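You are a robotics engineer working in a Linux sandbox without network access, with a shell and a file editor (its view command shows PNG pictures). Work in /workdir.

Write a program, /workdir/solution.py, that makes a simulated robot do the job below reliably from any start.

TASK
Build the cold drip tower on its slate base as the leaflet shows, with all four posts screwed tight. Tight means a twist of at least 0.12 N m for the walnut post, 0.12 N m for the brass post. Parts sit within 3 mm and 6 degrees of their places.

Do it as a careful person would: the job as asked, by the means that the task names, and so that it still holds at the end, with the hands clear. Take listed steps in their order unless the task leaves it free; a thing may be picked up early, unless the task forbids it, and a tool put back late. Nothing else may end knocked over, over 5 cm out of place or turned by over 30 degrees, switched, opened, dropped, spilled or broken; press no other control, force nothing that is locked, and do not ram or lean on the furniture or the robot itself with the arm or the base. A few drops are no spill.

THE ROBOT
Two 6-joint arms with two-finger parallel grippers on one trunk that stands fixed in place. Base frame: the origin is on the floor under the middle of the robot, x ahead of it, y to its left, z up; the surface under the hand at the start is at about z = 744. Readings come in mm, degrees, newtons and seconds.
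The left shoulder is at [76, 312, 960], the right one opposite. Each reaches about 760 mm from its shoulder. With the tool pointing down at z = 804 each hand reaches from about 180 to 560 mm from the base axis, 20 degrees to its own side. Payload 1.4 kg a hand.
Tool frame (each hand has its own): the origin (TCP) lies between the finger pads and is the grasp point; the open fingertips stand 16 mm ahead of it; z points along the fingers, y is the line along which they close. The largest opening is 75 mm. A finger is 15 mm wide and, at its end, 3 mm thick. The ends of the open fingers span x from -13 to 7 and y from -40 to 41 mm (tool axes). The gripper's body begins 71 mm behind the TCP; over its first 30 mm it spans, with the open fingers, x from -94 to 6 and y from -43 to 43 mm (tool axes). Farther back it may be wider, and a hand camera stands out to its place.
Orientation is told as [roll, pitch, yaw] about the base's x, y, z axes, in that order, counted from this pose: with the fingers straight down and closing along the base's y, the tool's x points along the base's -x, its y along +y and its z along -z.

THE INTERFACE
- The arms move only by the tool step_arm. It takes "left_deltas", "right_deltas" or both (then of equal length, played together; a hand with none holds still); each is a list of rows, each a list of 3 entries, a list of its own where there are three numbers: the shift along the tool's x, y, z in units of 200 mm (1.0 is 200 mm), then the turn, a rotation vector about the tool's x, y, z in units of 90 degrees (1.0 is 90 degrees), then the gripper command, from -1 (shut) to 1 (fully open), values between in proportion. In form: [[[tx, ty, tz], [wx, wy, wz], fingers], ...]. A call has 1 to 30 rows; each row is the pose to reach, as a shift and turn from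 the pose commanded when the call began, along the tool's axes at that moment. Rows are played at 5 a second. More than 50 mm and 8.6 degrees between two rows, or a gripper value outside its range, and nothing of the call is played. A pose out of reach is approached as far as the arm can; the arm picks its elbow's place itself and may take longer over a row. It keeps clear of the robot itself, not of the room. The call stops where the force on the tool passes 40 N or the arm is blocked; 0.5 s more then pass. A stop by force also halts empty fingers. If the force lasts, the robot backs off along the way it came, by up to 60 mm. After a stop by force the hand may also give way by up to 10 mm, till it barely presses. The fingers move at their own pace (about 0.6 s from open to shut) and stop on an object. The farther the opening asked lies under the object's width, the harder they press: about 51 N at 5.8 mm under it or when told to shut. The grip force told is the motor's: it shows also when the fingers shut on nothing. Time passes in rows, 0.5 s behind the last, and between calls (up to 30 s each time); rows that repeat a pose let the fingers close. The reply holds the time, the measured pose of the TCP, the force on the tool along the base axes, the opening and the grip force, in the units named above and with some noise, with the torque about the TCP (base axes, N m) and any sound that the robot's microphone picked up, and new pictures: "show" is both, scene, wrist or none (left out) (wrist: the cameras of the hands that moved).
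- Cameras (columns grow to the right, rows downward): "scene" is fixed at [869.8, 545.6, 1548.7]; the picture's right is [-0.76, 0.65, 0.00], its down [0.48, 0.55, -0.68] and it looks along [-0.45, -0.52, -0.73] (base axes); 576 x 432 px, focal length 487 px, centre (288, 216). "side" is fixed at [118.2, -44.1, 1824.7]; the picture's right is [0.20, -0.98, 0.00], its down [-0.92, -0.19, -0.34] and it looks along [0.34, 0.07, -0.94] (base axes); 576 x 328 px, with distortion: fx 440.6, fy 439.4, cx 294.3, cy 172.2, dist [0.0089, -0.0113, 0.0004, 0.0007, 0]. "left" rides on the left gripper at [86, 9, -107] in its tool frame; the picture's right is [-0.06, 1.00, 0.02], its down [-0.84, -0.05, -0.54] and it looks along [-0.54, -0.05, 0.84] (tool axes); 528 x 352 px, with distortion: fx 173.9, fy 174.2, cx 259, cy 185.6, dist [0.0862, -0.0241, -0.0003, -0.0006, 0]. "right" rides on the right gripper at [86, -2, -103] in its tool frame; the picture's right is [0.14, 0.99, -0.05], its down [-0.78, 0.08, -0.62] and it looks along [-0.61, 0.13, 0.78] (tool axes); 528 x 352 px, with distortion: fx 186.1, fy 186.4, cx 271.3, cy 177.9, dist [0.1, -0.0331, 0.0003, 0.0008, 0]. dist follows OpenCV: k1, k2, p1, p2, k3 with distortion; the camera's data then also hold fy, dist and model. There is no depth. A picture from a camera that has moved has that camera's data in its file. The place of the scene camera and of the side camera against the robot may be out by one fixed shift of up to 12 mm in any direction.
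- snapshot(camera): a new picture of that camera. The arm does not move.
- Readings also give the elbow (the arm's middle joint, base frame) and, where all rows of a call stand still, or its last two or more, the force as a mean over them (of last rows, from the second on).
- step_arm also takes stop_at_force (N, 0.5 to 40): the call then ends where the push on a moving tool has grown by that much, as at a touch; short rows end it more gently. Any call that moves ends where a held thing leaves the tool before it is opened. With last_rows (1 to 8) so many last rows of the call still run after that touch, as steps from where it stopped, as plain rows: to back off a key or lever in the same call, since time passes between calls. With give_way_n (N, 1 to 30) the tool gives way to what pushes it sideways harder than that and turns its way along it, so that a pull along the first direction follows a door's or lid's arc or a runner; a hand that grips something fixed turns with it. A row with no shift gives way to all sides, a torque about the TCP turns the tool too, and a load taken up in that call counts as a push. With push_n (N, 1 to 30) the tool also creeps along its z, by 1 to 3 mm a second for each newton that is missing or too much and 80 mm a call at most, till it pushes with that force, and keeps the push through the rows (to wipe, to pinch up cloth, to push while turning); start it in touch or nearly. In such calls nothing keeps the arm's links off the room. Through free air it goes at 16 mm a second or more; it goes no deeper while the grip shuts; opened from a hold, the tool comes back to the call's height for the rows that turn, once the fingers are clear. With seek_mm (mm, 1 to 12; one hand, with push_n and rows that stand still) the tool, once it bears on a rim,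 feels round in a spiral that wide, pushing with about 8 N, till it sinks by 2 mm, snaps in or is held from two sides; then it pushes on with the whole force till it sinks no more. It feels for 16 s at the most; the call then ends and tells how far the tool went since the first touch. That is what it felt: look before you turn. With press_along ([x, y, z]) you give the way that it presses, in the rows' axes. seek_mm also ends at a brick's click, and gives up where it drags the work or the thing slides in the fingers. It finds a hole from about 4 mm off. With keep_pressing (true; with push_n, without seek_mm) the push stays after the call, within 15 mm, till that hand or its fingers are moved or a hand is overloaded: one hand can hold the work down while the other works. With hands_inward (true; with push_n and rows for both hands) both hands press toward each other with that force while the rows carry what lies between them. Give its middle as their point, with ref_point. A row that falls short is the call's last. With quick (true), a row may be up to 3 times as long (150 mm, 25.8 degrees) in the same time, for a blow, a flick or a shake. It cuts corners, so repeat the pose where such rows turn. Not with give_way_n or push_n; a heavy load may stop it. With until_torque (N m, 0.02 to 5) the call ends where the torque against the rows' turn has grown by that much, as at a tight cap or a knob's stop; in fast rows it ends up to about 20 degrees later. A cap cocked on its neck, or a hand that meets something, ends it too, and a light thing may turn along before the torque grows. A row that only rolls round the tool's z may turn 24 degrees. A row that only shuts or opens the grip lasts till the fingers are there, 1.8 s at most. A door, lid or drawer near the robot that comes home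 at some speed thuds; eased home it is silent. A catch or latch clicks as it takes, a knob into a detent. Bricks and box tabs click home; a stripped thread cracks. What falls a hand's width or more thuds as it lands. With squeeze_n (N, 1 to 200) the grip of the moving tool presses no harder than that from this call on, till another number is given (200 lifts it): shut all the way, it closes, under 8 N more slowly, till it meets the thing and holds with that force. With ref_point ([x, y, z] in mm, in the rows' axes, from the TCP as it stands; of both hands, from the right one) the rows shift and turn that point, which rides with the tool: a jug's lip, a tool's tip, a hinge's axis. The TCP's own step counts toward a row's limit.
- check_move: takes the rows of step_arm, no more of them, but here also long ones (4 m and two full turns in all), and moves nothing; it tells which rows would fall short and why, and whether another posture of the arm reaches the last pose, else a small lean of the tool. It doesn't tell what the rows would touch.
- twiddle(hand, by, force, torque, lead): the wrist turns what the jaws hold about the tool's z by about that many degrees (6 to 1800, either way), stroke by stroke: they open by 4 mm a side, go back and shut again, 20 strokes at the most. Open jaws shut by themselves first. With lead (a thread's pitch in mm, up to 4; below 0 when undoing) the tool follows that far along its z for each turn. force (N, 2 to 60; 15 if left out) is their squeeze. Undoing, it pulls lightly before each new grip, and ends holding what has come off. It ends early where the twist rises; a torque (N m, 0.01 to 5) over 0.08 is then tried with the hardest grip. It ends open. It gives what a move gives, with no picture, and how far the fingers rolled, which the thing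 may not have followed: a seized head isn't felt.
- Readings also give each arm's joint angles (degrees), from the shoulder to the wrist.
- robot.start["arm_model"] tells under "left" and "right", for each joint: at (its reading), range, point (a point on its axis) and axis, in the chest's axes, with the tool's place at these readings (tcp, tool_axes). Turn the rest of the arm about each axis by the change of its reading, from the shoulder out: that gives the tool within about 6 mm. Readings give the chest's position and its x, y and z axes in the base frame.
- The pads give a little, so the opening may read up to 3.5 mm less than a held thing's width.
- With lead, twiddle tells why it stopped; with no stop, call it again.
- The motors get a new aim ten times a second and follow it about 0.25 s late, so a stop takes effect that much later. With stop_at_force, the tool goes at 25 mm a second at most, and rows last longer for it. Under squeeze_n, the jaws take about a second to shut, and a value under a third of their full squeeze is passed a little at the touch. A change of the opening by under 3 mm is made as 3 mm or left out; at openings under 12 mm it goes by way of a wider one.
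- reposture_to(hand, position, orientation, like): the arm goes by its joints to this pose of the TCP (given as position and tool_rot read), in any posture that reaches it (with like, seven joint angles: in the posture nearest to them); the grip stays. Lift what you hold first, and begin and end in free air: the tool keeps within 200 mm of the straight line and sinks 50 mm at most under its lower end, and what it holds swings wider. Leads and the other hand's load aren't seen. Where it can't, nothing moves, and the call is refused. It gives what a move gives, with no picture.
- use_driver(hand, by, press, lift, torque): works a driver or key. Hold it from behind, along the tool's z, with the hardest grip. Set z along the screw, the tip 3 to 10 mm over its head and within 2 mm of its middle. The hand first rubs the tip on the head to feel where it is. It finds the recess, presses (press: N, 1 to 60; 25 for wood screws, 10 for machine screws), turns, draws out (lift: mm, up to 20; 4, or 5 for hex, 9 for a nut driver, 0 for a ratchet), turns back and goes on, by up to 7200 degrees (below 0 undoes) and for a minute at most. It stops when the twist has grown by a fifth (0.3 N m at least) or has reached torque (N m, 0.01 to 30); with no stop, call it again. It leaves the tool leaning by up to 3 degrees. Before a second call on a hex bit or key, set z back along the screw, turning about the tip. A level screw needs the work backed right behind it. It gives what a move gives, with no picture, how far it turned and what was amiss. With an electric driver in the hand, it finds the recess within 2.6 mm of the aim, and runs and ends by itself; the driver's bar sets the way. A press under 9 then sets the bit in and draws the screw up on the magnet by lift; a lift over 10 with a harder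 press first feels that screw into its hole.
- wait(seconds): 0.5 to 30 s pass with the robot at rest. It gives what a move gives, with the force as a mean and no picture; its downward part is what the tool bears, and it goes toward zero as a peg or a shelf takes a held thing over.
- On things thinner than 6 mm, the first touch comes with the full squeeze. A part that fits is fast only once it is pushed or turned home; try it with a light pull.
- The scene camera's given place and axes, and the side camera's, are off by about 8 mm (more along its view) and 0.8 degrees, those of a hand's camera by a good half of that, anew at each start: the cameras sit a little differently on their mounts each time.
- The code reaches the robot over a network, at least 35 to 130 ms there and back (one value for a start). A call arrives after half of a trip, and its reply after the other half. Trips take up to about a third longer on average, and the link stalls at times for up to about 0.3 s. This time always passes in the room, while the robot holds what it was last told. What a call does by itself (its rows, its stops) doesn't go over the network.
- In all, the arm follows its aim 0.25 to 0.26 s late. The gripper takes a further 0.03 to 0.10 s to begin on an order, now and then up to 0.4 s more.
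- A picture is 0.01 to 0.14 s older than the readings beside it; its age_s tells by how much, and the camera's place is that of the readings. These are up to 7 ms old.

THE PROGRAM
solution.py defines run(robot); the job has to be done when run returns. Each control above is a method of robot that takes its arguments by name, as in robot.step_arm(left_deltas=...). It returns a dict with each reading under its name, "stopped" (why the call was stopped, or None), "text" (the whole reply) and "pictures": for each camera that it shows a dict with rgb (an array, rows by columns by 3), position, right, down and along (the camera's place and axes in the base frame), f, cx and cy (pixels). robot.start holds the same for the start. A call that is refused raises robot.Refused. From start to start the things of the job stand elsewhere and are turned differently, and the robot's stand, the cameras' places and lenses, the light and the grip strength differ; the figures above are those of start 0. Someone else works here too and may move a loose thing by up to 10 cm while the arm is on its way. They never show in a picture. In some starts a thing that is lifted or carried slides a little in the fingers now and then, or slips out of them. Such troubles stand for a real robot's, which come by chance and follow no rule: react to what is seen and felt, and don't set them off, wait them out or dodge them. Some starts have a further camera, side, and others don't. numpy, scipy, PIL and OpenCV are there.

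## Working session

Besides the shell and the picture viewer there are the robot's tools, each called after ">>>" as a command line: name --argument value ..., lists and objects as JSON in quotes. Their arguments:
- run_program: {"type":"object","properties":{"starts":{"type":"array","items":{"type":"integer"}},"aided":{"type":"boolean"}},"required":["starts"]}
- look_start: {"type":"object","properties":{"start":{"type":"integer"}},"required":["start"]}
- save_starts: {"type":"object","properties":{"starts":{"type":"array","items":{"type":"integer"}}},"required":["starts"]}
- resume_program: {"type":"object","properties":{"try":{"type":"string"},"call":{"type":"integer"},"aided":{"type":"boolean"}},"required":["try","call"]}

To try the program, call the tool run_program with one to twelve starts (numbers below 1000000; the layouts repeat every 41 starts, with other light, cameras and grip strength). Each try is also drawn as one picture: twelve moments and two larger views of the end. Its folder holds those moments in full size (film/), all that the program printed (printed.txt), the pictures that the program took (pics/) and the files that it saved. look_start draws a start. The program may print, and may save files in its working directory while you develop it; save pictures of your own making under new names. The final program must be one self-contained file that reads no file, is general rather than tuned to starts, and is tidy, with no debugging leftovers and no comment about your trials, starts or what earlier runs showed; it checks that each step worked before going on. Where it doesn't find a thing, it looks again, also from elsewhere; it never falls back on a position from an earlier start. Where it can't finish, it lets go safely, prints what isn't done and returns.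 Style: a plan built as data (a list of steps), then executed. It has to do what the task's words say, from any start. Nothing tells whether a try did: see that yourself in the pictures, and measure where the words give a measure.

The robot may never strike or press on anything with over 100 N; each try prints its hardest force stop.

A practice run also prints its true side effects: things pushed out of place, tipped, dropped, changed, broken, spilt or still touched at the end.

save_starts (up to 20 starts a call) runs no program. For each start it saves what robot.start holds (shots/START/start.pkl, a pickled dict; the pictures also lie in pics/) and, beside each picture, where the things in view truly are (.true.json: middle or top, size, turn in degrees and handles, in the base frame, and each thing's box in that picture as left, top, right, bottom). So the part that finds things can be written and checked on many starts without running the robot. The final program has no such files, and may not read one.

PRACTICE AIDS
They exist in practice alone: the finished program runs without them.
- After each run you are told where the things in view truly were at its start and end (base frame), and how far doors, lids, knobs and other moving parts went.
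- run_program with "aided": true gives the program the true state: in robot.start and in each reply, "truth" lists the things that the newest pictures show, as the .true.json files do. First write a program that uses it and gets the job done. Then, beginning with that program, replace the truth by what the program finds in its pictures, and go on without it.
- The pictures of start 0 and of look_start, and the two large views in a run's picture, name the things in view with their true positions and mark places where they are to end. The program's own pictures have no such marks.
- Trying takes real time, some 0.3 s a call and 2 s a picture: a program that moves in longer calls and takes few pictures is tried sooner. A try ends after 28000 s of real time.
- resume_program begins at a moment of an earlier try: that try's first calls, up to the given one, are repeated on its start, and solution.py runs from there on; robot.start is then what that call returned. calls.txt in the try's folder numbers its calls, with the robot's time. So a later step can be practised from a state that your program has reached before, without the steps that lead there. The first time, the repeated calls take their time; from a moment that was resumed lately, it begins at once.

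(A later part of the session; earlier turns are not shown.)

```bash
cd /workdir && cat runs/025_start214/printed.txt | head; cat dev/lg.sh; bash dev/lg.sh 025_start214 82 330 | cut -c1-200
```

```text
#!/bin/bash
# lg.sh RUN from to [pattern]
awk -F'[][ ]' -v a=$2 -v b=$3 '$2>=a && $2<=b' /workdir/runs/$1*/say.txt | sed -e 's/ miss \[.*//' -e 's/|.*upd/ upd/' -e 's/ s [01]\.[0-9]*$//' -e 's/  */ /g' -e 's/ entry.*//' -e 's/^\[\([0-9]*\) [0-9]*s\]/\1/' | grep -E "${4:-.}" | cut -c1-170
82 scale 0.965 22
82 STEP cork coaster
82 plan cork_coaster [ 200. -282. 741.] lean 0 left tilt -126 grip 0 merit -inf 
86 travel l 1 [ 252. -248. 835.] [-0.4 0.2 0.3 -0. -0.3 0.1]
87 obs l cork_coaster=0.86 upd [-1.3 0.3 0.2 -0.1 -0. 0. ]
87 ASIDE amber_glass right [ 496. -511. 731.] -8.45
91 travel l 1 [ 260. 459. 1000.] [-0.3 -0.7 0.1 0. -0.4 -0. ]
93 travel r 1 [ 346. -291. 849.] [ 1. -0.9 1.3 -0.2 -0.1 -0.4]
94 obs r amber_glass=0.63 upd [-0.7 2.5 0.2 -0. 0. 0.3]
98 travel r 2 [ 280. -283. 852.] [ 0.7 0.6 0.8 -0.1 -0.3 0.5]
99 obs r amber_glass=0.65 upd [ 1.1 -1. 0.1 -0.1 -0.2 -0.2]
101 follow r 6 [ 1.6 2.5 1.3 -0. -0.1 0.1] tz -0.08
103 settle r [-0.2 1.4 0.5 -0.1 -0.1 0.2]
104 obs r amber_glass=0.65 upd [ 1. -1. -0.1 0. -0. 0. ]
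106 follow r 5 [ 1.1 0.6 1. 0.3 -0.3 0.2] tz -0.07
108 settle r [ 0.8 -0.7 0.8 0.1 -0. -0.4]
110 grip r 0 {'squeeze_n': 25} -> 50.3 25.3
112 follow r 10 [-0.9 -0.1 0.2 -0. 0.2 -0.2] tz -0.04
113 obs r amber_glass=0.63 upd [-1.2 0.5 0.9 -0.1 -1. 0. ]
115 travel r 2 [ 493. -513. 802.] [-2.3 -1.3 -1.5 -0.2 0.1 -0.2]
119 travel l 2 [ 468. -291. 840.] [-0.2 0.8 0.7 -0. 0.1 0.4]
121 obs rl amber_glass=0.52 slate_base=-1.00 upd [ 1.2 -0.1 -1.5 -0.1 1.1 0. ]
123 settle r [-1.3 -0.1 -3.6 0.1 0.3 -0. ]
125 obs rl amber_glass=0.51 slate_base=-1.00 upd [-0.1 0. 0.1 -0.3 -0.1 0.1]
127 settle r [-3.7 0.2 -5.6 0.3 0.7 -0.2]
129 travel l 1 [ 400. -332. 869.] [ 1.6 1.7 -4.3 0.4 0.1 0.3]
131 obs rl amber_glass=0.47 slate_base=-1.00 upd [ 0. 0. -0.1 -0. -0. 0. ]
133 obs rl amber_glass=0.47 slate_base=-1.00 upd [ 0. 0. -0. -0. -0. 0.]
133 MISFIT amber_glass held [-4.3 0.2 2.1] askew 0.7
135 settle r [-0.1 -0.1 -0.8 0. -0.1 0.1]
137 obs rl amber_glass=0.49 slate_base=-1.00 upd [-0. -0. 0. 0. 0. -0.]
139 lower r 4.2 0 [-0.3 0.2 5.1 -0.1 -0.1 0.1] 50.3
141 obs rl amber_glass=0.49 slate_base=-1.00 upd [ 0. 0. -0. -0. 0. 0.]
141 MISFIT amber_glass held [-0. 0.1 0.9] askew 0.1
145 follow r 10 [-0.5 0.6 -1.6 0. 0.1 0.1] tz 0.05
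147 obs rl amber_glass=0.54 upd [-0.1 -0.1 0.1 -1.5 -0.3 0. ]
147 plan cork_coaster [ 200. -283. 741.] lean 0 right tilt -18 grip 0 merit -29.0 
151 travel l 2 [ 260. 459. 1001.] [-0.1 -1.3 0.9 -0. -0.2 -0.2]
153 travel r 1 [ 300. -262. 834.] [ 1. -1.2 0.8 -0.1 -0.1 0.1]
154 obs r cork_coaster=0.56 upd [ 0. -0. 0.1 -0.2 -0.1 -0. ]
156 travel r 2 [ 251. -288. 860.] [ 0.5 0.4 1.2 0.2 -0.1 -0.3]
157 obs r cork_coaster=0.81 upd [ 0.3 -0.2 -0. 0. 0. -0. ]
157 plan cork_coaster [ 201. -283. 741.] lean 0 right tilt -18 grip 0 merit -29.3 
161 travel r 1 [ 222. -282. 813.] [ 1.4 0.6 0.8 0. -0.2 0.6]
162 obs r cork_coaster=0.62 upd [-0.3 0.1 -0. -0. 0. -0. ]
164 follow r 6 [ 0.7 -0.5 0.6 -0.2 -0.4 -0. ] tz 0.11
166 settle r [ 1.1 -0.1 0.3 -0.1 -0.3 -0.1]
167 obs r cork_coaster=0.63 upd [-0.3 -0.2 0.2 0. -0. -0. ]
169 follow r 5 [ 0.9 -0.4 0.4 0. -0.2 0. ] tz 0.12
171 settle r [-0.2 -0.5 0. -0.1 -0.1 0.2]
173 grip r 0 {'squeeze_n': 20} -> 55.4 15.9
175 follow r 10 [ 1. 0.2 0.1 -0. -0.2 0.1] tz 0.05
176 obs r cork_coaster=0.90 upd [ 0.9 -0.1 -1.4 -0.1 -0.1 -0. ]
176 SETDOWN
178 travel l 2 [295. 75. 862.] [ 1.5 -0.4 1.8 -0.2 -0.4 0.1]
179 obs l slate_base=0.79 upd [-0.7 -0.8 0.2 -0. -0. -0.1]
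181 travel r 1 [258. -52. 764.] [ 1.8 -0.5 1. 0. -0.3 0. ]
183 obs rl cork_coaster=0.88 slate_base=0.73 upd [-1.7 0.4 1.8 -0. -1. 0. ]
185 settle r [ 0. 0.9 0.2 -0.1 -0.3 0.2]
187 obs rl cork_coaster=0.91 slate_base=0.73 upd [-0.1 -0.1 0.1 0. 0.4 0. ]
189 settle r [ 0.7 0. -1.5 -0.1 -0.2 -0.1]
191 obs rl cork_coaster=0.87 slate_base=0.75 upd [-0.3 0. 0.2 0.1 -0. 0. ]
191 MISFIT cork_coaster held [0. 1.5 6.5] askew 0.3
193 lower r 4.2 0 [-0.3 0.8 5.9 0.2 0.6 -0.2] 55.4
195 obs rl cork_coaster=0.94 slate_base=0.78 upd [-0.1 0. -0.1 0.1 -0.9 0.1]
195 MISFIT cork_coaster held [-1.3 1.8 1.8] askew 0.4
199 follow r 10 [-0.9 1.1 -0.4 -0.2 -0. 0.1] tz -0.08
201 obs rl cork_coaster=0.98 upd [ 0.2 1. 0.9 -0. 0.6 0. ]
201 plan cork_coaster [253. -54. 732.] lean 1 right tilt 0 grip 0 merit -17.8 
203 travel l 2 [261. 459. 999.] [ 0.6 -0.6 -0.5 0.2 -0.1 -0.2]
205 travel r 1 [275. 47. 847.] [ 1.9 -1.1 0.1 -0.1 0.1 -0.2]
206 obs r cork_coaster=0.89 upd [-0.8 0. -0.1 -0.1 -0. 0. ]
206 plan cork_coaster [253. -53. 732.] lean 1 right tilt 0 grip 0 merit -17.8 
210 travel r 1 [251. -51. 805.] [-1.7 0.9 -1. -0.1 0.2 0.1]
211 obs r cork_coaster=0.99 upd [ 2. -1.1 0.5 0.2 0.2 -0. ]
213 follow r 6 [ 0. 1.6 1.3 -0. -0.3 0.3] tz -0.08
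215 settle r [-0.2 -0.2 -0.7 -0.1 -0. -0. ]
216 obs r cork_coaster=0.16 upd [-0.2 -0.4 -0.1 0. -0. -0. ]
216 FAILED the cork coaster is not seen where it should be in carry_out>bring>take>expect
216 plan cork_coaster [252. -52. 732.] lean 1 right tilt 6 grip 0 merit -15.2 
218 travel r 2 [285. 11. 831.] [-1.1 1.1 -0.2 -0.1 -0.2 0.1]
219 obs r cork_coaster=0.15 upd [-0. -0. -0. 0. -0. -0.]
221 travel r 1 [283. -45. 834.] [ 0.1 -1.6 -0.4 -0.1 0.2 0.1]
222 obs r cork_coaster=0.17 upd [-0. -0. 0. 0. -0. -0.]
224 travel r 1 [ 261. -458. 999.] [ 0.6 2.2 -1. -0.1 0. 0.3]
228 travel l 2 [275. -15. 841.] [ 1.6 1.7 1.1 -0.4 -0.1 0.3]
229 obs l cork_coaster=0.08 upd [0. 0. 0. 0. 0. 0.]
231 travel l 2 [ 259. 459. 1001.] [-1.2 -1.1 1.5 0.2 -0.2 -0. ]
233 travel l 1 [214. -77. 908.] [-1.4 -0.6 -0.3 -0.5 0.5 0.3]
236 travel l 1 [264. 22. 903.] [-0.6 -1.9 0.3 0.2 -0. -0.3]
239 travel l 1 [263. -64. 913.] [ 1.6 0.8 0.9 -0.2 0.1 0.4]
242 travel l 1 [227. -8. 902.] [ 2.4 0.4 0.2 -0. 0.1 0.2]
245 travel l 1 [ 256. 462. 1001.] [-3.7 2.3 0.9 1.3 0.9 -0.2]
247 travel r 1 [280. -92. 902.] [ 1.1 -1.1 -0.2 -0. 0. -0.3]
250 travel r 1 [305. -27. 909.] [-1.4 0.6 0.2 -0.2 -0.2 0.1]
253 travel r 1 [272. -76. 902.] [ 1.5 -1.1 0.3 0.2 -0.1 0. ]
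256 travel r 1 [ 314. -123. 918.] [-0.1 1.5 1.7 -0.2 -0.1 0.3]
259 travel r 1 [ 262. -459. 1000.] [ 1.6 0.9 0.4 -0.1 -0.2 0.4]
259 SEEK ['cork coaster'] [252.43 -51.82 736.3 ] -> [('cork_coaster', array([ 198., -110., 731.]), 0)]
259 plan cork_coaster [ 198. -110. 731.] lean 0 left tilt -12 grip 0 merit -25.1 
261 travel l 2 [268. -89. 840.] [ 2.3 0.3 1.7 -0.1 -0.1 0.1]
262 obs l cork_coaster=0.97 upd [ 0.4 0.1 0.1 0. 0. -0. ]
262 plan cork_coaster [ 199. -110. 731.] lean 0 left tilt -6 grip 0 merit -26.7 
266 travel l 1 [ 209. -111. 805.] [ 3.1 0.3 -0.4 -0.1 -0.2 0.4]
267 obs l cork_coaster=-1.00 upd [ 0.2 -0. 0. -0. 0. 0. ]
269 follow l 6 [ 2.2 0.3 -0.5 -0. 0. 0.2] tz -0.06
271 settle l [ 0.9 -0.3 1. 0.1 -0.1 0.2]
272 obs l cork_coaster=-1.00 upd [ 0. -0. 0. -0. 0. 0.]
274 follow l 5 [ 1.4 -0.7 0.2 -0.1 0.3 0.3] tz -0.08
276 settle l [ 0.9 -1. 0.5 -0.2 -0.1 0. ]
278 grip l 0 {'squeeze_n': 20} -> 54.2 16.2
280 follow l 10 [ 2.1 0.5 -1.1 -0.2 -0. -0.1] tz 0.08
281 obs l cork_coaster=-1.00 upd [0. 0. 0. 0. 0. 0.]
283 travel r 1 [ 501. -239. 851.] [ 1.5 -2.5 0.7 -0.3 -0.3 -0.4]
284 obs r slate_base=0.80 upd [ 0. 0.6 0. -0. 0. -0.3]
286 travel l 1 [ 395. -124. 789.] [-3. -2.1 0.4 0. 0.1 -0.2]
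288 obs lr cork_coaster=0.86 slate_base=0.86 upd [ 3.2 -0.2 -1.2 -0.9 -0.2 -0.1]
290 settle l [ 0.9 -0.3 0.4 -0.1 -0.1 -0.2]
292 obs lr cork_coaster=0.74 slate_base=0.88 upd [-0.1 0.4 -0.2 -0.3 -0.5 -0. ]
294 settle l [-0. 0.1 0.6 0.1 -0. 0.2]
296 obs lr cork_coaster=0.77 slate_base=0.88 upd [-0.1 0.1 -0.1 0.1 -0.1 0. ]
296 MISFIT cork_coaster held [ 0.3 0.2 12. ] askew 0.2
298 lower l 1.5 0 [ 0.5 0.1 3.4 -0.4 0.1 0. ] 54.6
300 obs lr cork_coaster=0.75 slate_base=0.88 upd [-0.2 0. 0.2 -0.4 -1.3 -0.1]
300 MISFIT cork_coaster held [0.4 0.2 1.6] askew 0.9
304 follow l 10 [-2.5 -1.3 -1.1 0.2 0.1 -0.4] tz 0.09
306 obs lr cork_coaster=0.82 upd [-1.6 -0.2 1.8 0.3 -1.5 -0. ]
306 MISFIT cork_coaster free [ 0.1 -1.6 2.6] askew 1.5
306 EXAMINE cork_coaster
308 travel l 2 [ 410. -135. 810.] [ 2.5 2.5 -1.2 0.2 0.3 0.4]
310 travel r 2 [ 271. -210. 834.] [ 0.7 -1.4 0.8 0.1 -0.3 -0.5]
312 obs lr cork_coaster=0.84 slate_base=0.72 upd [ 1.9 0. -1.9 -1.4 1.6 -0. ]
312 MISFIT cork_coaster free [0.2 0.3 0.7] askew 1.1
312 DONE cork coaster 387 s
312 STEP first walnut post
312 plan walnut_post [397. 86. 742.] lean 0 left tilt 24 grip 0 merit -7.1 
312 plan walnut_post [456. 248. 741.] lean 0 left tilt 24 grip 0 merit -7.4 
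314 travel r 1 [ 260. -459. 1000.] [ 0.2 1.4 0.2 -0. -0.3 0.6]
316 travel l 1 [461. 42. 838.] [-0.8 -1. 1.4 0.1 0. -0.1]
317 obs l walnut_post=0.92 upd [-0.1 -0. -0.4 0.1 -0. -0. ]
317 plan walnut_post [397. 86. 741.] lean 0 right tilt 24 grip 0 merit -7.2 
319 travel l 2 [ 260. 458. 1001.] [-0.2 -1.9 0.8 0. -0.3 -0.1]
325 travel r 1 [382. 67. 880.] [ 0.7 1.2 2.4 0.6 -0.2 -0. ]
326 obs r walnut_post=0.82 upd [ 0. 0.4 -0.2 0. -0. -0. ]
328 follow r 6 [ 1.2 -2.3 0.3 0.1 -0.1 -0.2] tz 0.09
330 settle r [ 0.5 0.7 -0.6 0. -0. 0.1]
```

```bash
cd /workdir && bash dev/lg.sh 025_start242 540 800 "GAUGE|MISFIT|FAIL|plan|lower|DONE" | cut -c1-230; bash dev/lg.sh 025_start219 82 110 | cut -c1-220
```

```text
548 MISFIT walnut_post free [ 0.4 -0.2 0.2] askew 1.2
548 DONE second walnut post 333 s
548 plan glass_server [ 542. -343. 745.] lean 0 right tilt 18 grip 0 merit -7.5 
553 plan glass_server [ 543. -344. 746.] lean 0 right tilt 24 grip 0 merit -7.4 
587 MISFIT glass_server held [-1.9 -1.5 5.6] askew 0.4
593 lower r 1.5 0 [-0.3 -0.4 1.9 -0.2 0.1 0. ] 55.2
595 MISFIT glass_server held [ 0.3 -1.3 0.3] askew 0.6
629 GAUGE [ 0.17 -1.37 9.33] [-0.1 -0.21 20.05] [('l', '0.65', 32), ('l', '0.68', 27), ('l', '0.68', 29), ('r', '0.89', 81), ('r', '0.55', 60), ('r', '0.56', 32)]
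629 MISFIT glass_server free [ 0.5 -1.6 0.2] askew 0.2
629 FAILED the glass server does not sit in its place in carry_out>bring
629 plan glass_server [ 451. -151. 767.] lean 0 right tilt 24 grip 0 merit -4.9 
635 plan glass_server [ 450. -151. 767.] lean 0 right tilt 18 grip 0 merit -3.6 
635 MISFIT glass_server free [-0.8 -1.6 -0. ] askew 0.2
659 GAUGE [ 0.24 -1.89 9.09] [-0.27 0.36 20.32] [('l', '0.67', 33), ('l', '0.73', 35), ('l', '0.70', 31), ('r', '0.80', 79), ('r', '0.64', 35), ('r', '0.75', 70)]
659 MISFIT glass_server free [ 0.2 -2. -0.1] askew 0.1
659 FAILED the glass server does not sit in its place in carry_out>bring
659 plan glass_server [ 451. -151. 767.] lean 0 right tilt 24 grip 0 merit 1.2 
662 plan glass_server [ 451. -152. 766.] lean 0 right tilt 12 grip 0 merit 0.9 
662 MISFIT glass_server free [ 0.1 -2.1 -0.5] askew 0.1
696 MISFIT glass_server held [-1.6 0.1 6.3] askew 0.4
698 lower r 1.5 0 [-0.6 1.2 0.8 -0. 0.2 0.2] 55.2
700 MISFIT glass_server held [-0. 0.6 -0.7] askew 0.5
734 GAUGE [-1.06 1.51 8.19] [-0.13 -0.08 19.91] [('l', '0.57', 34), ('l', '0.51', 23), ('l', '0.55', 17), ('r', '0.76', 78), ('r', '0.55', 58), ('r', '0.56', 69)]
734 MISFIT glass_server free [-1. 1.8 -1. ] askew 0.1
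734 FAILED the glass server does not sit in its place in carry_out>bring
734 plan glass_server [ 450. -148. 766.] lean 0 right tilt 18 grip 0 merit 4.3 
737 plan glass_server [ 450. -147. 766.] lean 0 right tilt 18 grip 0 merit 4.7 
737 MISFIT glass_server free [-0.9 1.9 -1.2] askew 0.1
761 GAUGE [-1.1 0.65 9.43] [-0.42 0.25 20.27] [('l', '0.63', 30), ('l', '0.45', 25), ('l', '0.68', 35), ('r', '0.76', 79), ('r', '0.68', 33), ('r', '0.63', 61)]
761 MISFIT glass_server free [-1. 0.7 0.3] askew 0.2
761 DONE glass server 378 s
761 plan long_deck [326. 103. 749.] lean 0 right tilt 24 grip 0 merit -7.7 
764 plan long_deck [326. 103. 749.] lean 0 right tilt 24 grip 0 merit -7.7 
797 MISFIT long_deck held [-1.9 -0.8 16.2] askew 0.2
82 scale 1.023 22
82 STEP cork coaster
82 plan cork_coaster [ 248. -184. 747.] lean 0 left tilt 18 grip 0 merit -28.7 
84 travel l 1 [ 298. -157. 861.] [-0.2 -0.4 -0.8 -0.1 0.2 0. ]
85 obs l cork_coaster=0.87 upd [ 0.2 -0.2 -0.2 -0.4 -0.1 0.2]
85 plan cork_coaster [ 248. -184. 747.] lean 0 left tilt 18 grip 0 merit -29.8 
89 travel l 2 [ 264. -174. 818.] [-1.2 -0.5 0.1 -0.1 -0.2 -0.1]
90 obs l cork_coaster=0.64 upd [ 0.2 0.5 0.1 -0. 0.1 -0.2]
91 SHORT left hand would fall short: row 6, 7 (row 6: the arm would meet the robot's body; short by 6.0 mm and 0.0 degrees; no clear posture reaches the last pose from h
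92 SHORT left hand would fall short: row 6, 7 (row 6: the arm would meet the robot's body; short by 6.0 mm and 0.0 degrees; no clear posture reaches the last pose from h
93 SHORT left hand would fall short: row 6, 7 (row 6: the arm would meet the robot's body; short by 6.0 mm and 0.0 degrees; no clear posture reaches the last pose from h
94 SHORT left hand would fall short: row 6, 7 (row 6: the arm would meet the robot's body; short by 6.0 mm and 0.0 degrees; no clear posture reaches the last pose from h
94 FAILED a move of the left arm is out of reach in carry_out>bring>take>glide>follow>move>_rows
94 plan cork_coaster [ 248. -183. 747.] lean 0 left tilt 18 grip 0 merit -26.2 
96 travel l 2 [ 234. -189. 872.] [ 0.4 -0.1 -0.4 0.2 0.2 0. ]
97 obs l cork_coaster=0.80 upd [-0.6 0.7 0.2 -0.2 -0. -0.2]
97 plan cork_coaster [ 247. -183. 747.] lean 1 right tilt -6 grip 0 merit -27.7 
99 travel l 1 [ 260. 461. 1001.] [-0.3 1.4 0.5 0.1 -0.2 -0.2]
105 travel r 2 [ 255. -182. 821.] [ 1.3 0.2 -0.2 -0.2 -0.1 -0.4]
106 obs r cork_coaster=0.68 upd [ 0.9 -1.1 -0.3 -0. 0. -0.2]
108 follow r 6 [ 0.1 0.8 0.4 -0.2 -0.2 -0.3] tz 0.07
110 settle r [ 1.1 0.5 0.1 -0. -0.2 -0.1]
```

>>> run_program --starts '[250,255,260,276,283,284,285,256,266,269]' --aided true

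```text
start 250: the program ran to its end; ended at 2919 s after 2061 calls; force stops 0; side effects: none; picture: runs/026_start250/film.png
truly, at the start (base frame, mm): slate tower base middle [404.0, -29.0, 747.0], turned -169.0 degrees; cork coaster middle [204.0, -193.0, 746.0], turned -162.0 degrees; glass server middle [350.0, -160.0, 774.0], turned -117.0 degrees; long deck middle [248.0, 206.0, 752.0], turned 92.0 degrees; short deck middle [323.0, 196.0, 747.0], turned 86.0 degrees; black seat ring middle [263.0, -371.0, 749.0], turned -148.0 degrees; brass finial middle [381.0, 417.0, 744.0], turned -103.0 degrees; black seat ring middle [317.0, 402.0, 740.0], turned 106.0 degrees; brass finial middle [354.0, 352.0, 753.0], turned -164.0 degrees; amber grounds glass middle [287.0, -189.0, 772.0], turned -115.0 degrees; white filter middle [200.0, -299.0, 761.0], turned -93.0 degrees; drip spreader middle [308.0, -270.0, 748.0], turned 48.0 degrees; blue water glass middle [370.0, -264.0, 779.0], turned 141.0 degrees; drip nozzle middle [365.0, -345.0, 778.0], turned -31.0 degrees; walnut cover middle [203.0, 366.0, 754.0], turned 11.0 degrees; walnut post middle [416.0, 236.0, 791.0], turned 72.0 degrees
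truly, at the end (base frame, mm): slate tower base middle [404.0, -30.0, 747.0], turned -169.0 degrees; cork coaster middle [404.0, -29.0, 755.0], turned -30.0 degrees; glass server middle [403.0, -30.0, 792.0], turned -96.0 degrees; long deck middle [404.0, -30.0, 851.0], turned 11.0 degrees; short deck middle [404.0, -30.0, 950.0], turned 11.0 degrees; black seat ring middle [404.0, -31.0, 851.0], turned -144.0 degrees; brass finial middle [359.0, -39.0, 967.0], turned 175.0 degrees; black seat ring middle [403.0, -30.0, 955.0], turned 95.0 degrees; brass finial middle [450.0, -21.0, 967.0], turned 157.0 degrees; amber grounds glass middle [405.0, -31.0, 876.0], turned -145.0 degrees; white filter middle [405.0, -31.0, 881.0], turned -107.0 degrees; drip spreader middle [405.0, -31.0, 908.0], turned 78.0 degrees; blue water glass middle [403.0, -30.0, 987.0], turned 179.0 degrees; drip nozzle middle [403.0, -30.0, 979.0], turned 21.0 degrees; walnut cover middle [402.0, -31.0, 1031.0], turned 150.0 degrees; walnut post middle [339.0, -43.0, 801.0], turned 145.0 degrees

start 255: the program ran to its end; ended at 3089 s after 2147 calls; force stops 0; side effects: none; picture: runs/026_start255/film.png
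truly, at the start (base frame, mm): slate tower base middle [392.0, -120.0, 748.0], turned 84.0 degrees; cork coaster middle [196.0, -279.0, 747.0], turned -170.0 degrees; glass server middle [355.0, -301.0, 777.0], turned -16.0 degrees; long deck middle [250.0, 159.0, 754.0], turned 90.0 degrees; short deck middle [335.0, 112.0, 749.0], turned 76.0 degrees; black seat ring middle [245.0, 286.0, 750.0], turned -13.0 degrees; brass finial middle [303.0, 288.0, 755.0], turned 154.0 degrees; black seat ring middle [406.0, 260.0, 750.0], turned -134.0 degrees; brass finial middle [475.0, 144.0, 745.0], turned 145.0 degrees; amber grounds glass middle [289.0, -286.0, 775.0], turned -2.0 degrees; white filter middle [182.0, -381.0, 763.0], turned -105.0 degrees; drip spreader middle [252.0, -389.0, 750.0], turned 112.0 degrees; blue water glass middle [417.0, -370.0, 772.0], turned 106.0 degrees; drip nozzle middle [342.0, -507.0, 781.0], turned 135.0 degrees; walnut cover middle [204.0, -458.0, 755.0], turned -97.0 degrees; walnut post middle [453.0, 251.0, 795.0], turned 160.0 degrees
truly, at the end (base frame, mm): slate tower base middle [391.0, -120.0, 748.0], turned 84.0 degrees; cork coaster middle [392.0, -120.0, 757.0], turned 144.0 degrees; glass server middle [390.0, -120.0, 795.0], turned 14.0 degrees; long deck middle [391.0, -120.0, 857.0], turned 84.0 degrees; short deck middle [391.0, -120.0, 961.0], turned 84.0 degrees; black seat ring middle [390.0, -121.0, 966.0], turned 23.0 degrees; brass finial middle [386.0, -169.0, 979.0], turned 117.0 degrees; black seat ring middle [391.0, -120.0, 857.0], turned 154.0 degrees; brass finial middle [396.0, -72.0, 979.0], turned 91.0 degrees; amber grounds glass middle [390.0, -120.0, 884.0], turned 95.0 degrees; drip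 spreader middle [389.0, -120.0, 917.0], turned -107.0 degrees; blue water glass middle [389.0, -121.0, 999.0], turned 143.0 degrees; drip nozzle middle [389.0, -121.0, 991.0], turned -160.0 degrees; walnut cover middle [389.0, -122.0, 1045.0], turned 7.0 degrees; walnut post middle [384.0, -190.0, 805.0], turned 166.0 degrees; brass post middle [386.0, -168.0, 918.0], turned -51.0 degrees

start 260: the program ran to its end; ended at 2805 s after 1893 calls; force stops 0; side effects: none; picture: runs/026_start260/film.png
truly, at the start (base frame, mm): slate tower base middle [312.0, 8.0, 748.0], turned -179.0 degrees; cork coaster middle [247.0, -180.0, 747.0], turned 94.0 degrees; glass server middle [433.0, -202.0, 778.0], turned -176.0 degrees; long deck middle [227.0, 194.0, 754.0], turned 84.0 degrees; short deck middle [325.0, 191.0, 748.0], turned 92.0 degrees; black seat ring middle [258.0, 379.0, 750.0], turned -29.0 degrees; brass finial middle [372.0, 276.0, 755.0], turned -93.0 degrees; black seat ring middle [334.0, 368.0, 750.0], turned -103.0 degrees; brass finial middle [468.0, 254.0, 755.0], turned -154.0 degrees; amber grounds glass middle [321.0, -182.0, 776.0], turned -146.0 degrees; white filter middle [227.0, -244.0, 763.0], turned -37.0 degrees; drip spreader middle [327.0, -320.0, 750.0], turned -96.0 degrees; blue water glass middle [448.0, -288.0, 783.0], turned 105.0 degrees; drip nozzle middle [363.0, -401.0, 782.0], turned -45.0 degrees; walnut cover middle [199.0, -391.0, 756.0], turned 25.0 degrees; walnut post middle [398.0, 134.0, 798.0], turned 26.0 degrees
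truly, at the end (base frame, mm): slate tower base middle [312.0, 9.0, 748.0], turned -180.0 degrees; cork coaster middle [312.0, 10.0, 757.0], turned -147.0 degrees; glass server middle [312.0, 9.0, 798.0], turned -129.0 degrees; long deck middle [312.0, 9.0, 863.0], turned 0.0 degrees; short deck middle [312.0, 9.0, 973.0], turned -180.0 degrees; black seat ring middle [311.0, 8.0, 979.0], turned -176.0 degrees; brass finial middle [364.0, 9.0, 992.0], turned -111.0 degrees; black seat ring middle [313.0, 10.0, 864.0], turned -58.0 degrees; brass finial middle [261.0, 9.0, 992.0], turned -172.0 degrees; amber grounds glass middle [312.0, 9.0, 891.0], turned -84.0 degrees; white filter middle [312.0, 9.0, 897.0], turned -56.0 degrees; drip spreader middle [312.0, 9.0, 927.0], turned -24.0 degrees; blue water glass middle [311.0, 7.0, 1014.0], turned 155.0 degrees; walnut cover middle [311.0, 8.0, 1062.0], turned 73.0 degrees; walnut post middle [386.0, 10.0, 808.0], turned 91.0 degrees; brass post middle [261.0, 9.0, 928.0], turned -80.0 degrees

start 276: the program ran to its end; ended at 2414 s after 1650 calls; force stops 0; side effects: none; picture: runs/026_start276/film.png
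truly, at the start (base frame, mm): slate tower base middle [349.0, 53.0, 756.0], turned -172.0 degrees; cork coaster middle [267.0, -142.0, 755.0], turned -89.0 degrees; glass server middle [440.0, -127.0, 787.0], turned -89.0 degrees; long deck middle [205.0, 273.0, 762.0], turned 92.0 degrees; short deck middle [310.0, 233.0, 757.0], turned 87.0 degrees; black seat ring middle [183.0, 403.0, 759.0], turned -149.0 degrees; brass finial middle [292.0, 369.0, 764.0], turned -175.0 degrees; black seat ring middle [306.0, 433.0, 759.0], turned -47.0 degrees; brass finial middle [294.0, 334.0, 764.0], turned -80.0 degrees; amber grounds glass middle [481.0, -199.0, 785.0], turned -56.0 degrees; white filter middle [342.0, -226.0, 772.0], turned 142.0 degrees; drip spreader middle [399.0, -190.0, 758.0], turned 5.0 degrees; blue water glass middle [361.0, -108.0, 792.0], turned -179.0 degrees; drip nozzle middle [418.0, -296.0, 791.0], turned -101.0 degrees; walnut cover middle [287.0, -303.0, 764.0], turned -5.0 degrees; walnut post middle [401.0, 187.0, 806.0], turned 52.0 degrees
truly, at the end (base frame, mm): slate tower base middle [349.0, 53.0, 756.0], turned -172.0 degrees; cork coaster middle [350.0, 53.0, 765.0], turned -32.0 degrees; glass server middle [350.0, 53.0, 807.0], turned -22.0 degrees; long deck middle [349.0, 53.0, 873.0], turned -172.0 degrees; short deck middle [349.0, 54.0, 984.0], turned -173.0 degrees; black seat ring middle [177.0, 395.0, 759.0], turned -150.0 degrees; brass finial middle [292.0, 369.0, 764.0], turned -175.0 degrees; black seat ring middle [348.0, 54.0, 874.0], turned -112.0 degrees; brass finial middle [294.0, 334.0, 764.0], turned -80.0 degrees; amber grounds glass middle [348.0, 55.0, 902.0], turned -66.0 degrees; white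 filter middle [348.0, 55.0, 907.0], turned 139.0 degrees; drip spreader middle [348.0, 55.0, 938.0], turned -22.0 degrees; blue water glass middle [361.0, -108.0, 792.0], turned -179.0 degrees; drip nozzle middle [418.0, -296.0, 791.0], turned -101.0 degrees; walnut cover middle [287.0, -303.0, 764.0], turned -5.0 degrees; walnut post middle [423.0, 64.0, 817.0], turned 32.0 degrees
STOPPED upper seat ring no hand can take the seat ring to its place

start 283: the program ran to its end; ended at 3615 s after 2661 calls; force stops 0; side effects: none; picture: runs/026_start283/film.png
truly, at the start (base frame, mm): slate tower base middle [449.0, -154.0, 749.0], turned -4.0 degrees; cork coaster middle [334.0, -295.0, 748.0], turned -92.0 degrees; glass server middle [540.0, -349.0, 780.0], turned -63.0 degrees; long deck middle [326.0, 99.0, 756.0], turned 67.0 degrees; short deck middle [448.0, 42.0, 750.0], turned 125.0 degrees; black seat ring middle [339.0, 258.0, 752.0], turned -80.0 degrees; brass finial middle [445.0, 171.0, 757.0], turned -36.0 degrees; black seat ring middle [478.0, 261.0, 752.0], turned -42.0 degrees; brass finial middle [485.0, 198.0, 757.0], turned 168.0 degrees; amber grounds glass middle [508.0, -424.0, 777.0], turned 8.0 degrees; white filter middle [344.0, -405.0, 765.0], turned -1.0 degrees; drip spreader middle [424.0, -412.0, 751.0], turned -15.0 degrees; blue water glass middle [439.0, -337.0, 785.0], turned -28.0 degrees; drip nozzle middle [501.0, -543.0, 784.0], turned -22.0 degrees; walnut cover middle [297.0, -489.0, 757.0], turned 38.0 degrees; walnut post middle [529.0, 76.0, 799.0], turned -77.0 degrees
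truly, at the end (base frame, mm): slate tower base middle [449.0, -153.0, 749.0], turned -5.0 degrees; cork coaster middle [450.0, -153.0, 759.0], turned -127.0 degrees; glass server middle [449.0, -153.0, 799.0], turned -50.0 degrees; long deck middle [449.0, -153.0, 864.0], turned -5.0 degrees; short deck middle [448.0, -153.0, 973.0], turned -5.0 degrees; black seat ring middle [448.0, -153.0, 979.0], turned -111.0 degrees; brass finial middle [445.0, 171.0, 757.0], turned -36.0 degrees; black seat ring middle [449.0, -152.0, 864.0], turned -96.0 degrees; brass finial middle [485.0, 198.0, 757.0], turned 168.0 degrees; amber grounds glass middle [449.0, -152.0, 892.0], turned 18.0 degrees; white filter middle [449.0, -152.0, 898.0], turned 26.0 degrees; drip spreader middle [450.0, -151.0, 927.0], turned -47.0 degrees; blue water glass middle [447.0, -153.0, 1014.0], turned -14.0 degrees; drip nozzle middle [809.0, -377.0, 745.0], turned -84.0 degrees; walnut cover middle [297.0, -489.0, 757.0], turned 38.0 degrees; walnut post middle [522.0, -159.0, 809.0], turned -50.0 degrees
STOPPED drip nozzle the drip nozzle was not found

start 284: the program ran to its end; ended at 2615 s after 1912 calls; force stops 0; side effects: none; picture: runs/026_start284/film.png
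truly, at the start (base frame, mm): slate tower base middle [455.0, -42.0, 749.0], turned -1.0 degrees; cork coaster middle [311.0, 322.0, 748.0], turned -13.0 degrees; glass server middle [500.0, 238.0, 780.0], turned -101.0 degrees; long deck middle [328.0, -401.0, 756.0], turned -79.0 degrees; short deck middle [412.0, -409.0, 750.0], turned 92.0 degrees; black seat ring middle [267.0, -247.0, 752.0], turned 65.0 degrees; brass finial middle [517.0, -202.0, 757.0], turned -48.0 degrees; black seat ring middle [414.0, -211.0, 752.0], turned 37.0 degrees; brass finial middle [350.0, 371.0, 757.0], turned -87.0 degrees; amber grounds glass middle [497.0, 357.0, 778.0], turned 166.0 degrees; white filter middle [328.0, 234.0, 765.0], turned 59.0 degrees; drip spreader middle [402.0, 227.0, 751.0], turned -12.0 degrees; blue water glass middle [394.0, 346.0, 785.0], turned -37.0 degrees; drip nozzle middle [453.0, 172.0, 784.0], turned -100.0 degrees; walnut cover middle [270.0, 125.0, 757.0], turned 94.0 degrees; walnut post middle [493.0, -403.0, 799.0], turned 85.0 degrees
truly, at the end (base frame, mm): slate tower base middle [455.0, -42.0, 749.0], turned -2.0 degrees; cork coaster middle [455.0, -41.0, 759.0], turned -65.0 degrees; glass server middle [453.0, -41.0, 799.0], turned -137.0 degrees; long deck middle [455.0, -41.0, 864.0], turned -2.0 degrees; short deck middle [454.0, -41.0, 973.0], turned 178.0 degrees; black seat ring middle [455.0, -40.0, 865.0], turned 88.0 degrees; brass finial middle [506.0, -43.0, 992.0], turned -48.0 degrees; black seat ring middle [454.0, -41.0, 979.0], turned 59.0 degrees; brass finial middle [404.0, -39.0, 992.0], turned -179.0 degrees; amber grounds glass middle [455.0, -40.0, 892.0], turned 156.0 degrees; white filter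 middle [455.0, -40.0, 898.0], turned 77.0 degrees; drip spreader middle [455.0, -39.0, 927.0], turned -29.0 degrees; blue water glass middle [453.0, -40.0, 1014.0], turned -90.0 degrees; drip nozzle middle [453.0, -40.0, 1005.0], turned -114.0 degrees; walnut cover middle [453.0, -40.0, 1062.0], turned 62.0 degrees; walnut post middle [381.0, -39.0, 809.0], turned -55.0 degrees

start 285: the program ran to its end; ended at 2856 s after 1997 calls; force stops 0; side effects: none; picture: runs/026_start285/film.png
truly, at the start (base frame, mm): slate tower base middle [487.0, -22.0, 750.0], turned -100.0 degrees; cork coaster middle [330.0, -221.0, 749.0], turned 125.0 degrees; glass server middle [406.0, -183.0, 781.0], turned 37.0 degrees; long deck middle [321.0, 105.0, 755.0], turned 89.0 degrees; short deck middle [443.0, 176.0, 751.0], turned -95.0 degrees; black seat ring middle [358.0, 362.0, 753.0], turned -163.0 degrees; brass finial middle [517.0, 252.0, 758.0], turned -75.0 degrees; black seat ring middle [486.0, 372.0, 753.0], turned 119.0 degrees; brass finial middle [598.0, 370.0, 758.0], turned -95.0 degrees; amber grounds glass middle [521.0, -183.0, 779.0], turned -75.0 degrees; white filter middle [309.0, -301.0, 766.0], turned 61.0 degrees; drip spreader middle [410.0, -289.0, 752.0], turned -178.0 degrees; blue water glass middle [506.0, -321.0, 786.0], turned -141.0 degrees; drip nozzle middle [265.0, -366.0, 775.0], turned -61.0 degrees; walnut cover middle [479.0, -429.0, 758.0], turned 100.0 degrees; walnut post middle [532.0, 166.0, 800.0], turned 124.0 degrees
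truly, at the end (base frame, mm): slate tower base middle [487.0, -22.0, 750.0], turned -101.0 degrees; cork coaster middle [487.0, -21.0, 759.0], turned 134.0 degrees; glass server middle [487.0, -22.0, 800.0], turned 48.0 degrees; long deck middle [487.0, -22.0, 866.0], turned 79.0 degrees; short deck middle [486.0, -22.0, 976.0], turned -101.0 degrees; black seat ring middle [485.0, -23.0, 983.0], turned -161.0 degrees; brass finial middle [496.0, 28.0, 996.0], turned -115.0 degrees; black seat ring middle [486.0, -22.0, 867.0], turned 58.0 degrees; brass finial middle [477.0, -73.0, 996.0], turned -127.0 degrees; amber grounds glass middle [486.0, -22.0, 895.0], turned -9.0 degrees; white filter middle [486.0, -22.0, 900.0], turned 1.0 degrees; drip spreader middle [487.0, -23.0, 930.0], turned -126.0 degrees; blue water glass middle [485.0, -23.0, 1018.0], turned -111.0 degrees; drip nozzle middle [485.0, -24.0, 1008.0], turned 51.0 degrees; walnut cover middle [485.0, -23.0, 1066.0], turned 145.0 degrees; walnut post middle [473.0, -95.0, 811.0], turned 129.0 degrees

start 256: the program ran to its end; ended at 2690 s after 1924 calls; force stops 0; side effects: none; picture: runs/026_start256/film.png
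truly, at the start (base frame, mm): slate tower base middle [461.0, -69.0, 761.0], turned -95.0 degrees; cork coaster middle [328.0, -239.0, 760.0], turned 111.0 degrees; glass server middle [521.0, -272.0, 788.0], turned 16.0 degrees; long deck middle [530.0, 155.0, 757.0], turned -83.0 degrees; short deck middle [272.0, 26.0, 757.0], turned -99.0 degrees; black seat ring middle [252.0, 252.0, 763.0], turned 180.0 degrees; brass finial middle [338.0, 288.0, 768.0], turned 132.0 degrees; black seat ring middle [380.0, 321.0, 763.0], turned -115.0 degrees; brass finial middle [490.0, 339.0, 758.0], turned -21.0 degrees; amber grounds glass middle [395.0, -269.0, 786.0], turned -173.0 degrees; white filter middle [342.0, -344.0, 775.0], turned -146.0 degrees; drip spreader middle [444.0, -327.0, 763.0], turned -65.0 degrees; blue water glass middle [492.0, -217.0, 793.0], turned -168.0 degrees; drip nozzle middle [288.0, -425.0, 783.0], turned -176.0 degrees; walnut cover middle [476.0, -413.0, 768.0], turned -118.0 degrees; walnut post middle [476.0, 244.0, 805.0], turned -69.0 degrees
truly, at the end (base frame, mm): slate tower base middle [460.0, -68.0, 761.0], turned -96.0 degrees; cork coaster middle [460.0, -68.0, 769.0], turned 115.0 degrees; glass server middle [459.0, -69.0, 806.0], turned 99.0 degrees; long deck middle [459.0, -68.0, 864.0], turned -97.0 degrees; short deck middle [459.0, -69.0, 963.0], turned -97.0 degrees; black seat ring middle [458.0, -69.0, 969.0], turned 114.0 degrees; brass finial middle [454.0, -114.0, 980.0], turned 98.0 degrees; black seat ring middle [459.0, -68.0, 865.0], turned 160.0 degrees; brass finial middle [465.0, -23.0, 980.0], turned -87.0 degrees; amber grounds glass middle [459.0, -67.0, 890.0], turned -110.0 degrees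; white filter middle [459.0, -67.0, 895.0], turned -122.0 degrees; drip spreader middle [460.0, -67.0, 922.0], turned -18.0 degrees; blue water glass middle [458.0, -69.0, 1000.0], turned -152.0 degrees; drip nozzle middle [458.0, -69.0, 992.0], turned -173.0 degrees; walnut cover middle [458.0, -69.0, 1043.0], turned -62.0 degrees; walnut post middle [467.0, -2.0, 815.0], turned -45.0 degrees

start 266: the program ran to its end; ended at 3108 s after 2183 calls; force stops 0; side effects: none; picture: runs/026_start266/film.png
truly, at the start (base frame, mm): slate tower base middle [465.0, 15.0, 763.0], turned -67.0 degrees; cork coaster middle [289.0, -162.0, 762.0], turned -158.0 degrees; glass server middle [475.0, -169.0, 794.0], turned -128.0 degrees; long deck middle [305.0, 109.0, 766.0], turned -107.0 degrees; short deck middle [425.0, 203.0, 763.0], turned 155.0 degrees; black seat ring middle [328.0, 312.0, 766.0], turned -63.0 degrees; brass finial middle [487.0, 321.0, 771.0], turned -68.0 degrees; black seat ring middle [381.0, 406.0, 766.0], turned -21.0 degrees; brass finial middle [583.0, 345.0, 771.0], turned -25.0 degrees; amber grounds glass middle [403.0, -159.0, 792.0], turned -141.0 degrees; white filter middle [287.0, -250.0, 779.0], turned -141.0 degrees; drip spreader middle [359.0, -295.0, 765.0], turned 143.0 degrees; blue water glass middle [446.0, -266.0, 799.0], turned 164.0 degrees; drip nozzle middle [515.0, -377.0, 798.0], turned -129.0 degrees; walnut cover middle [262.0, -329.0, 771.0], turned 134.0 degrees; walnut post middle [525.0, 390.0, 814.0], turned -162.0 degrees
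truly, at the end (base frame, mm): slate tower base middle [465.0, 15.0, 763.0], turned -67.0 degrees; cork coaster middle [465.0, 15.0, 772.0], turned -155.0 degrees; glass server middle [465.0, 14.0, 814.0], turned -67.0 degrees; long deck middle [464.0, 15.0, 882.0], turned -67.0 degrees; short deck middle [464.0, 15.0, 994.0], turned 113.0 degrees; black seat ring middle [463.0, 15.0, 1001.0], turned -41.0 degrees; brass finial middle [485.0, -34.0, 1014.0], turned -95.0 degrees; black seat ring middle [464.0, 15.0, 882.0], turned -95.0 degrees; brass finial middle [444.0, 64.0, 1014.0], turned -71.0 degrees; amber grounds glass middle [464.0, 15.0, 911.0], turned -158.0 degrees; white filter middle [465.0, 16.0, 916.0], turned 172.0 degrees; drip spreader middle [464.0, 15.0, 947.0], turned 101.0 degrees; blue water glass middle [463.0, 14.0, 1037.0], turned -164.0 degrees; drip nozzle middle [463.0, 14.0, 1027.0], turned -83.0 degrees; walnut cover middle [463.0, 15.0, 1086.0], turned -120.0 degrees; walnut post middle [494.0, -55.0, 825.0], turned 127.0 degrees

start 269: the program ran to its end; ended at 2989 s after 2147 calls; force stops 0; side effects: none; picture: runs/026_start269/film.png
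truly, at the start (base frame, mm): slate tower base middle [418.0, 79.0, 762.0], turned -106.0 degrees; cork coaster middle [331.0, -214.0, 761.0], turned 110.0 degrees; glass server middle [437.0, -103.0, 792.0], turned -41.0 degrees; long deck middle [285.0, 125.0, 763.0], turned -82.0 degrees; short deck middle [398.0, 261.0, 763.0], turned -122.0 degrees; black seat ring middle [236.0, 344.0, 756.0], turned -80.0 degrees; brass finial middle [412.0, 398.0, 770.0], turned 167.0 degrees; black seat ring middle [370.0, 463.0, 765.0], turned 163.0 degrees; brass finial middle [263.0, 448.0, 770.0], turned -42.0 degrees; amber grounds glass middle [467.0, -185.0, 790.0], turned 148.0 degrees; white filter middle [255.0, -178.0, 777.0], turned 130.0 degrees; drip spreader middle [251.0, -99.0, 764.0], turned -68.0 degrees; blue water glass middle [341.0, -116.0, 797.0], turned -75.0 degrees; drip nozzle middle [356.0, -274.0, 796.0], turned -101.0 degrees; walnut cover middle [242.0, -282.0, 770.0], turned 157.0 degrees; walnut post middle [473.0, 259.0, 811.0], turned 149.0 degrees
truly, at the end (base frame, mm): slate tower base middle [417.0, 79.0, 762.0], turned -106.0 degrees; cork coaster middle [417.0, 80.0, 771.0], turned 73.0 degrees; glass server middle [417.0, 80.0, 811.0], turned -37.0 degrees; long deck middle [417.0, 78.0, 876.0], turned -106.0 degrees; short deck middle [417.0, 78.0, 984.0], turned 74.0 degrees; black seat ring middle [417.0, 77.0, 990.0], turned 159.0 degrees; brass finial middle [431.0, 127.0, 1003.0], turned 132.0 degrees; black seat ring middle [417.0, 79.0, 876.0], turned 87.0 degrees; brass finial middle [403.0, 30.0, 1003.0], turned -103.0 degrees; amber grounds glass middle [417.0, 79.0, 904.0], turned -151.0 degrees; white filter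 middle [417.0, 79.0, 909.0], turned 165.0 degrees; drip spreader middle [417.0, 79.0, 939.0], turned -71.0 degrees; blue water glass middle [417.0, 77.0, 1025.0], turned -44.0 degrees; drip nozzle middle [417.0, 77.0, 1015.0], turned -20.0 degrees; walnut cover middle [417.0, 76.0, 1072.0], turned 132.0 degrees; walnut post middle [397.0, 9.0, 822.0], turned 28.0 degrees
```

```bash
cd /workdir; for d in runs/026_*; do echo "== $d"; grep -E "FAIL|CRASH|STOP|END|SEEK|SETD|ASIDE" $d/say.txt | cut -c1-200; done
```

```text
== runs/026_start250
[1391 1934s] SEEK ['drip spreader'] [ 291.06 -188.29  773.81] -> [('drip_spreader', array([ 316., -274.,  746.]), 0)]
[2061 2920s] END real 3767 cpu 281
== runs/026_start255
[85 112s] ASIDE amber_glass right [ 507. -474.  736.] -8.109
[168 234s] SETDOWN
[1375 1949s] FAILED the seat ring is not seen where it should be in carry_out>bring>put>press_home>look>expect
[1397 1985s] SEEK ['slate base'] [ 392.12 -122.08  736.88] -> []
[1637 2359s] FAILED the short deck is not seen where it should be in carry_out>bring>take>expect
[1671 2411s] SEEK ['short deck'] [334.32 106.51 751.94] -> [('short_deck', array([334., 109., 746.]), 0)]
[2147 3089s] END real 4009 cpu 294
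== runs/026_start256
[1924 2690s] END real 3549 cpu 283
== runs/026_start260
[90 124s] FAILED the cork coaster is not seen where it should be in carry_out>bring>take>expect
[126 183s] SEEK ['cork coaster'] [ 247.36 -183.88  754.87] -> [('cork_coaster', array([ 248., -183.,  750.]), 0)]
[1893 2805s] END real 3638 cpu 260
== runs/026_start266
[577 816s] FAILED the right arm was stopped: stopped in row 7 (right hand): the held thing left the tool; the commanded pose is now the measured one in carry_out>bring>put>arrive>travel>move
[619 876s] SEEK ['glass server'] [ 564.98 -125.07  978.05] -> []
[686 952s] SEEK ['glass server'] None -> [('glass_server', array([ 535., -149.,  759.]), 0)]
[694 972s] FAILED the glass server is not seen where it should be in carry_out>bring>take>expect
[728 1026s] SEEK ['glass server'] [ 537.34 -149.79  797.52] -> []
[786 1095s] SEEK ['glass server'] None -> [('glass_server', array([ 535., -150.,  758.]), 0)]
[2183 3108s] END real 3730 cpu 288
== runs/026_start269
[553 781s] FAILED the glass server is not seen where it should be in carry_out>bring>take>expect
[587 828s] SEEK ['glass server'] [442.72 -98.35 790.99] -> [('glass_server', array([442., -99., 759.]), 0)]
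[1704 2365s] FAILED the seat ring is not seen where it should be in carry_out>bring>put>enter>look>expect
[1715 2377s] FAILED the seat ring is not seen where it should be in carry_out>bring>put>look>expect
[1717 2380s] SETDOWN
[1775 2460s] FAILED the seat ring is not seen where it should be in carry_out>bring>put>look>expect
[2147 2989s] END real 4078 cpu 285
== runs/026_start276
[553 830s] SEEK ['white filter'] [ 426.75 -129.24  782.63] -> [('white_filter', array([ 327., -226.,  749.]), 0)]
[1044 1505s] FAILED the brass post did not go into its place in carry_out>bring>put>enter
[1572 2258s] FAILED the fingers did not get round the seat ring in carry_out>bring>take
[1609 2327s] SEEK ['seat ring'] [172.85 404.24 757.75] -> [('seat_ring', array([166., 395., 749.]), 0)]
[1612 2333s] FAILED no hand can take the seat ring to its place in carry_out>bring>take
[1615 2339s] FAILED no hand can take the seat ring to its place in carry_out>bring>take
[1618 2345s] FAILED no hand can take the seat ring to its place in carry_out>bring>take
[1621 2352s] FAILED no hand can take the seat ring to its place in carry_out>bring>take
[1624 2358s] FAILED no hand can take the seat ring to its place in carry_out>bring>take
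[1627 2364s] FAILED no hand can take the seat ring to its place in carry_out>bring>take
[1630 2371s] FAILED no hand can take the seat ring to its place in carry_out>bring>take
[1633 2377s] FAILED no hand can take the seat ring to its place in carry_out>bring>take
[1636 2383s] FAILED no hand can take the seat ring to its place in carry_out>bring>take
[1639 2389s] FAILED no hand can take the seat ring to its place in carry_out>bring>take
[1642 2395s] FAILED no hand can take the seat ring to its place in carry_out>bring>take
[1645 2401s] FAILED no hand can take the seat ring to its place in carry_out>bring>take
[1648 2408s] STOPPED no hand can take the seat ring to its place
[1650 2414s] END real 3092 cpu 241
== runs/026_start283
[232 307s] FAILED the first walnut post does not sit in its place in carry_out>bring
[664 938s] SEEK ['drip spreader'] [ 541.26 -341.42  779.24] -> [('drip_spreader', array([ 426., -406.,  746.]), 0)]
[1661 2344s] FAILED the seat ring is not seen where it should be in carry_out>bring>take>expect
[1679 2366s] SEEK ['seat ring'] [340.21 262.84 753.73] -> [('seat_ring', array([379., 180., 746.]), 0)]
[1828 2589s] FAILED the right arm was stopped: stopped in row 6 (right hand): the held thing left the tool; the commanded pose is now the measured one in carry_out>bring>put>arrive>travel>move
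[1854 2619s] SEEK ['drip nozzle'] [ 555.7  -451.15  918.95] -> []
[1915 2686s] SEEK ['drip nozzle'] None -> [('drip_nozzle', array([ 543., -468.,  759.]), 93)]
[1927 2706s] ENDS drip_nozzle [np.float64(0.13), np.float64(0.34)] same
[1954 2746s] FAILED the left arm was stopped: stopped in row 2 (right hand): the held thing left the tool; the commanded pose is now the measured one in carry_out>bring>put>arrive>watch_way>watch>trav
[1978 2773s] SEEK ['drip nozzle'] [ 554.24 -430.58  794.42] -> []
[2033 2834s] SEEK ['drip nozzle'] None -> []
[2033 2834s] FAILED the drip nozzle was not found in carry_out>bring>choose
[2088 2903s] SEEK ['drip nozzle'] None -> []
[2088 2903s] FAILED the drip nozzle was not found in carry_out>bring>choose
[2148 2981s] SEEK ['drip nozzle'] None -> []
[2148 2981s] FAILED the drip nozzle was not found in carry_out>bring>choose
[2206 3051s] SEEK ['drip nozzle'] None -> []
[2206 3051s] FAILED the drip nozzle was not found in carry_out>bring>choose
[2261 3119s] SEEK ['drip nozzle'] None -> []
[2261 3119s] FAILED the drip nozzle was not found in carry_out>bring>choose
[2319 3196s] SEEK ['drip nozzle'] None -> []
[2319 3196s] FAILED the drip nozzle was not found in carry_out>bring>choose
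[2374 3264s] SEEK ['drip nozzle'] None -> []
[2374 3264s] FAILED the drip nozzle was not found in carry_out>bring>choose
[2429 3329s] SEEK ['drip nozzle'] None -> []
[2429 3329s] FAILED the drip nozzle was not found in carry_out>bring>choose
[2484 3398s] SEEK ['drip nozzle'] None -> []
[2484 3398s] FAILED the drip nozzle was not found in carry_out>bring>choose
[2542 3464s] SEEK ['drip nozzle'] None -> []
[2542 3464s] FAILED the drip nozzle was not found in carry_out>bring>choose
[2603 3540s] SEEK ['drip nozzle'] None -> []
[2603 3540s] FAILED the drip nozzle was not found in carry_out>bring>choose
[2661 3615s] SEEK ['drip nozzle'] None -> []
[2661 3615s] STOPPED the drip nozzle was not found
[2661 3615s] END real 4107 cpu 303
== runs/026_start284
[164 214s] SEEK ['brass post'] [ 519.83 -275.74  802.29] -> [('brass_post', array([ 501., -364.,  747.]), 0)]
[353 458s] FAILED the slate base is not seen where it should be in carry_out>screw>look>expect
[387 510s] SEEK ['slate base'] [455.76 -44.89 736.3 ] -> []
[1912 2615s] END real 3439 cpu 246
== runs/026_start285
[1826 2600s] SEEK ['brass finial'] [ 268.   -500.78  754.73] -> []
[1881 2669s] SEEK ['brass finial'] None -> [('brass_finial', array([596., 368., 741.]), 1)]
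[1997 2856s] END real 3628 cpu 250
```

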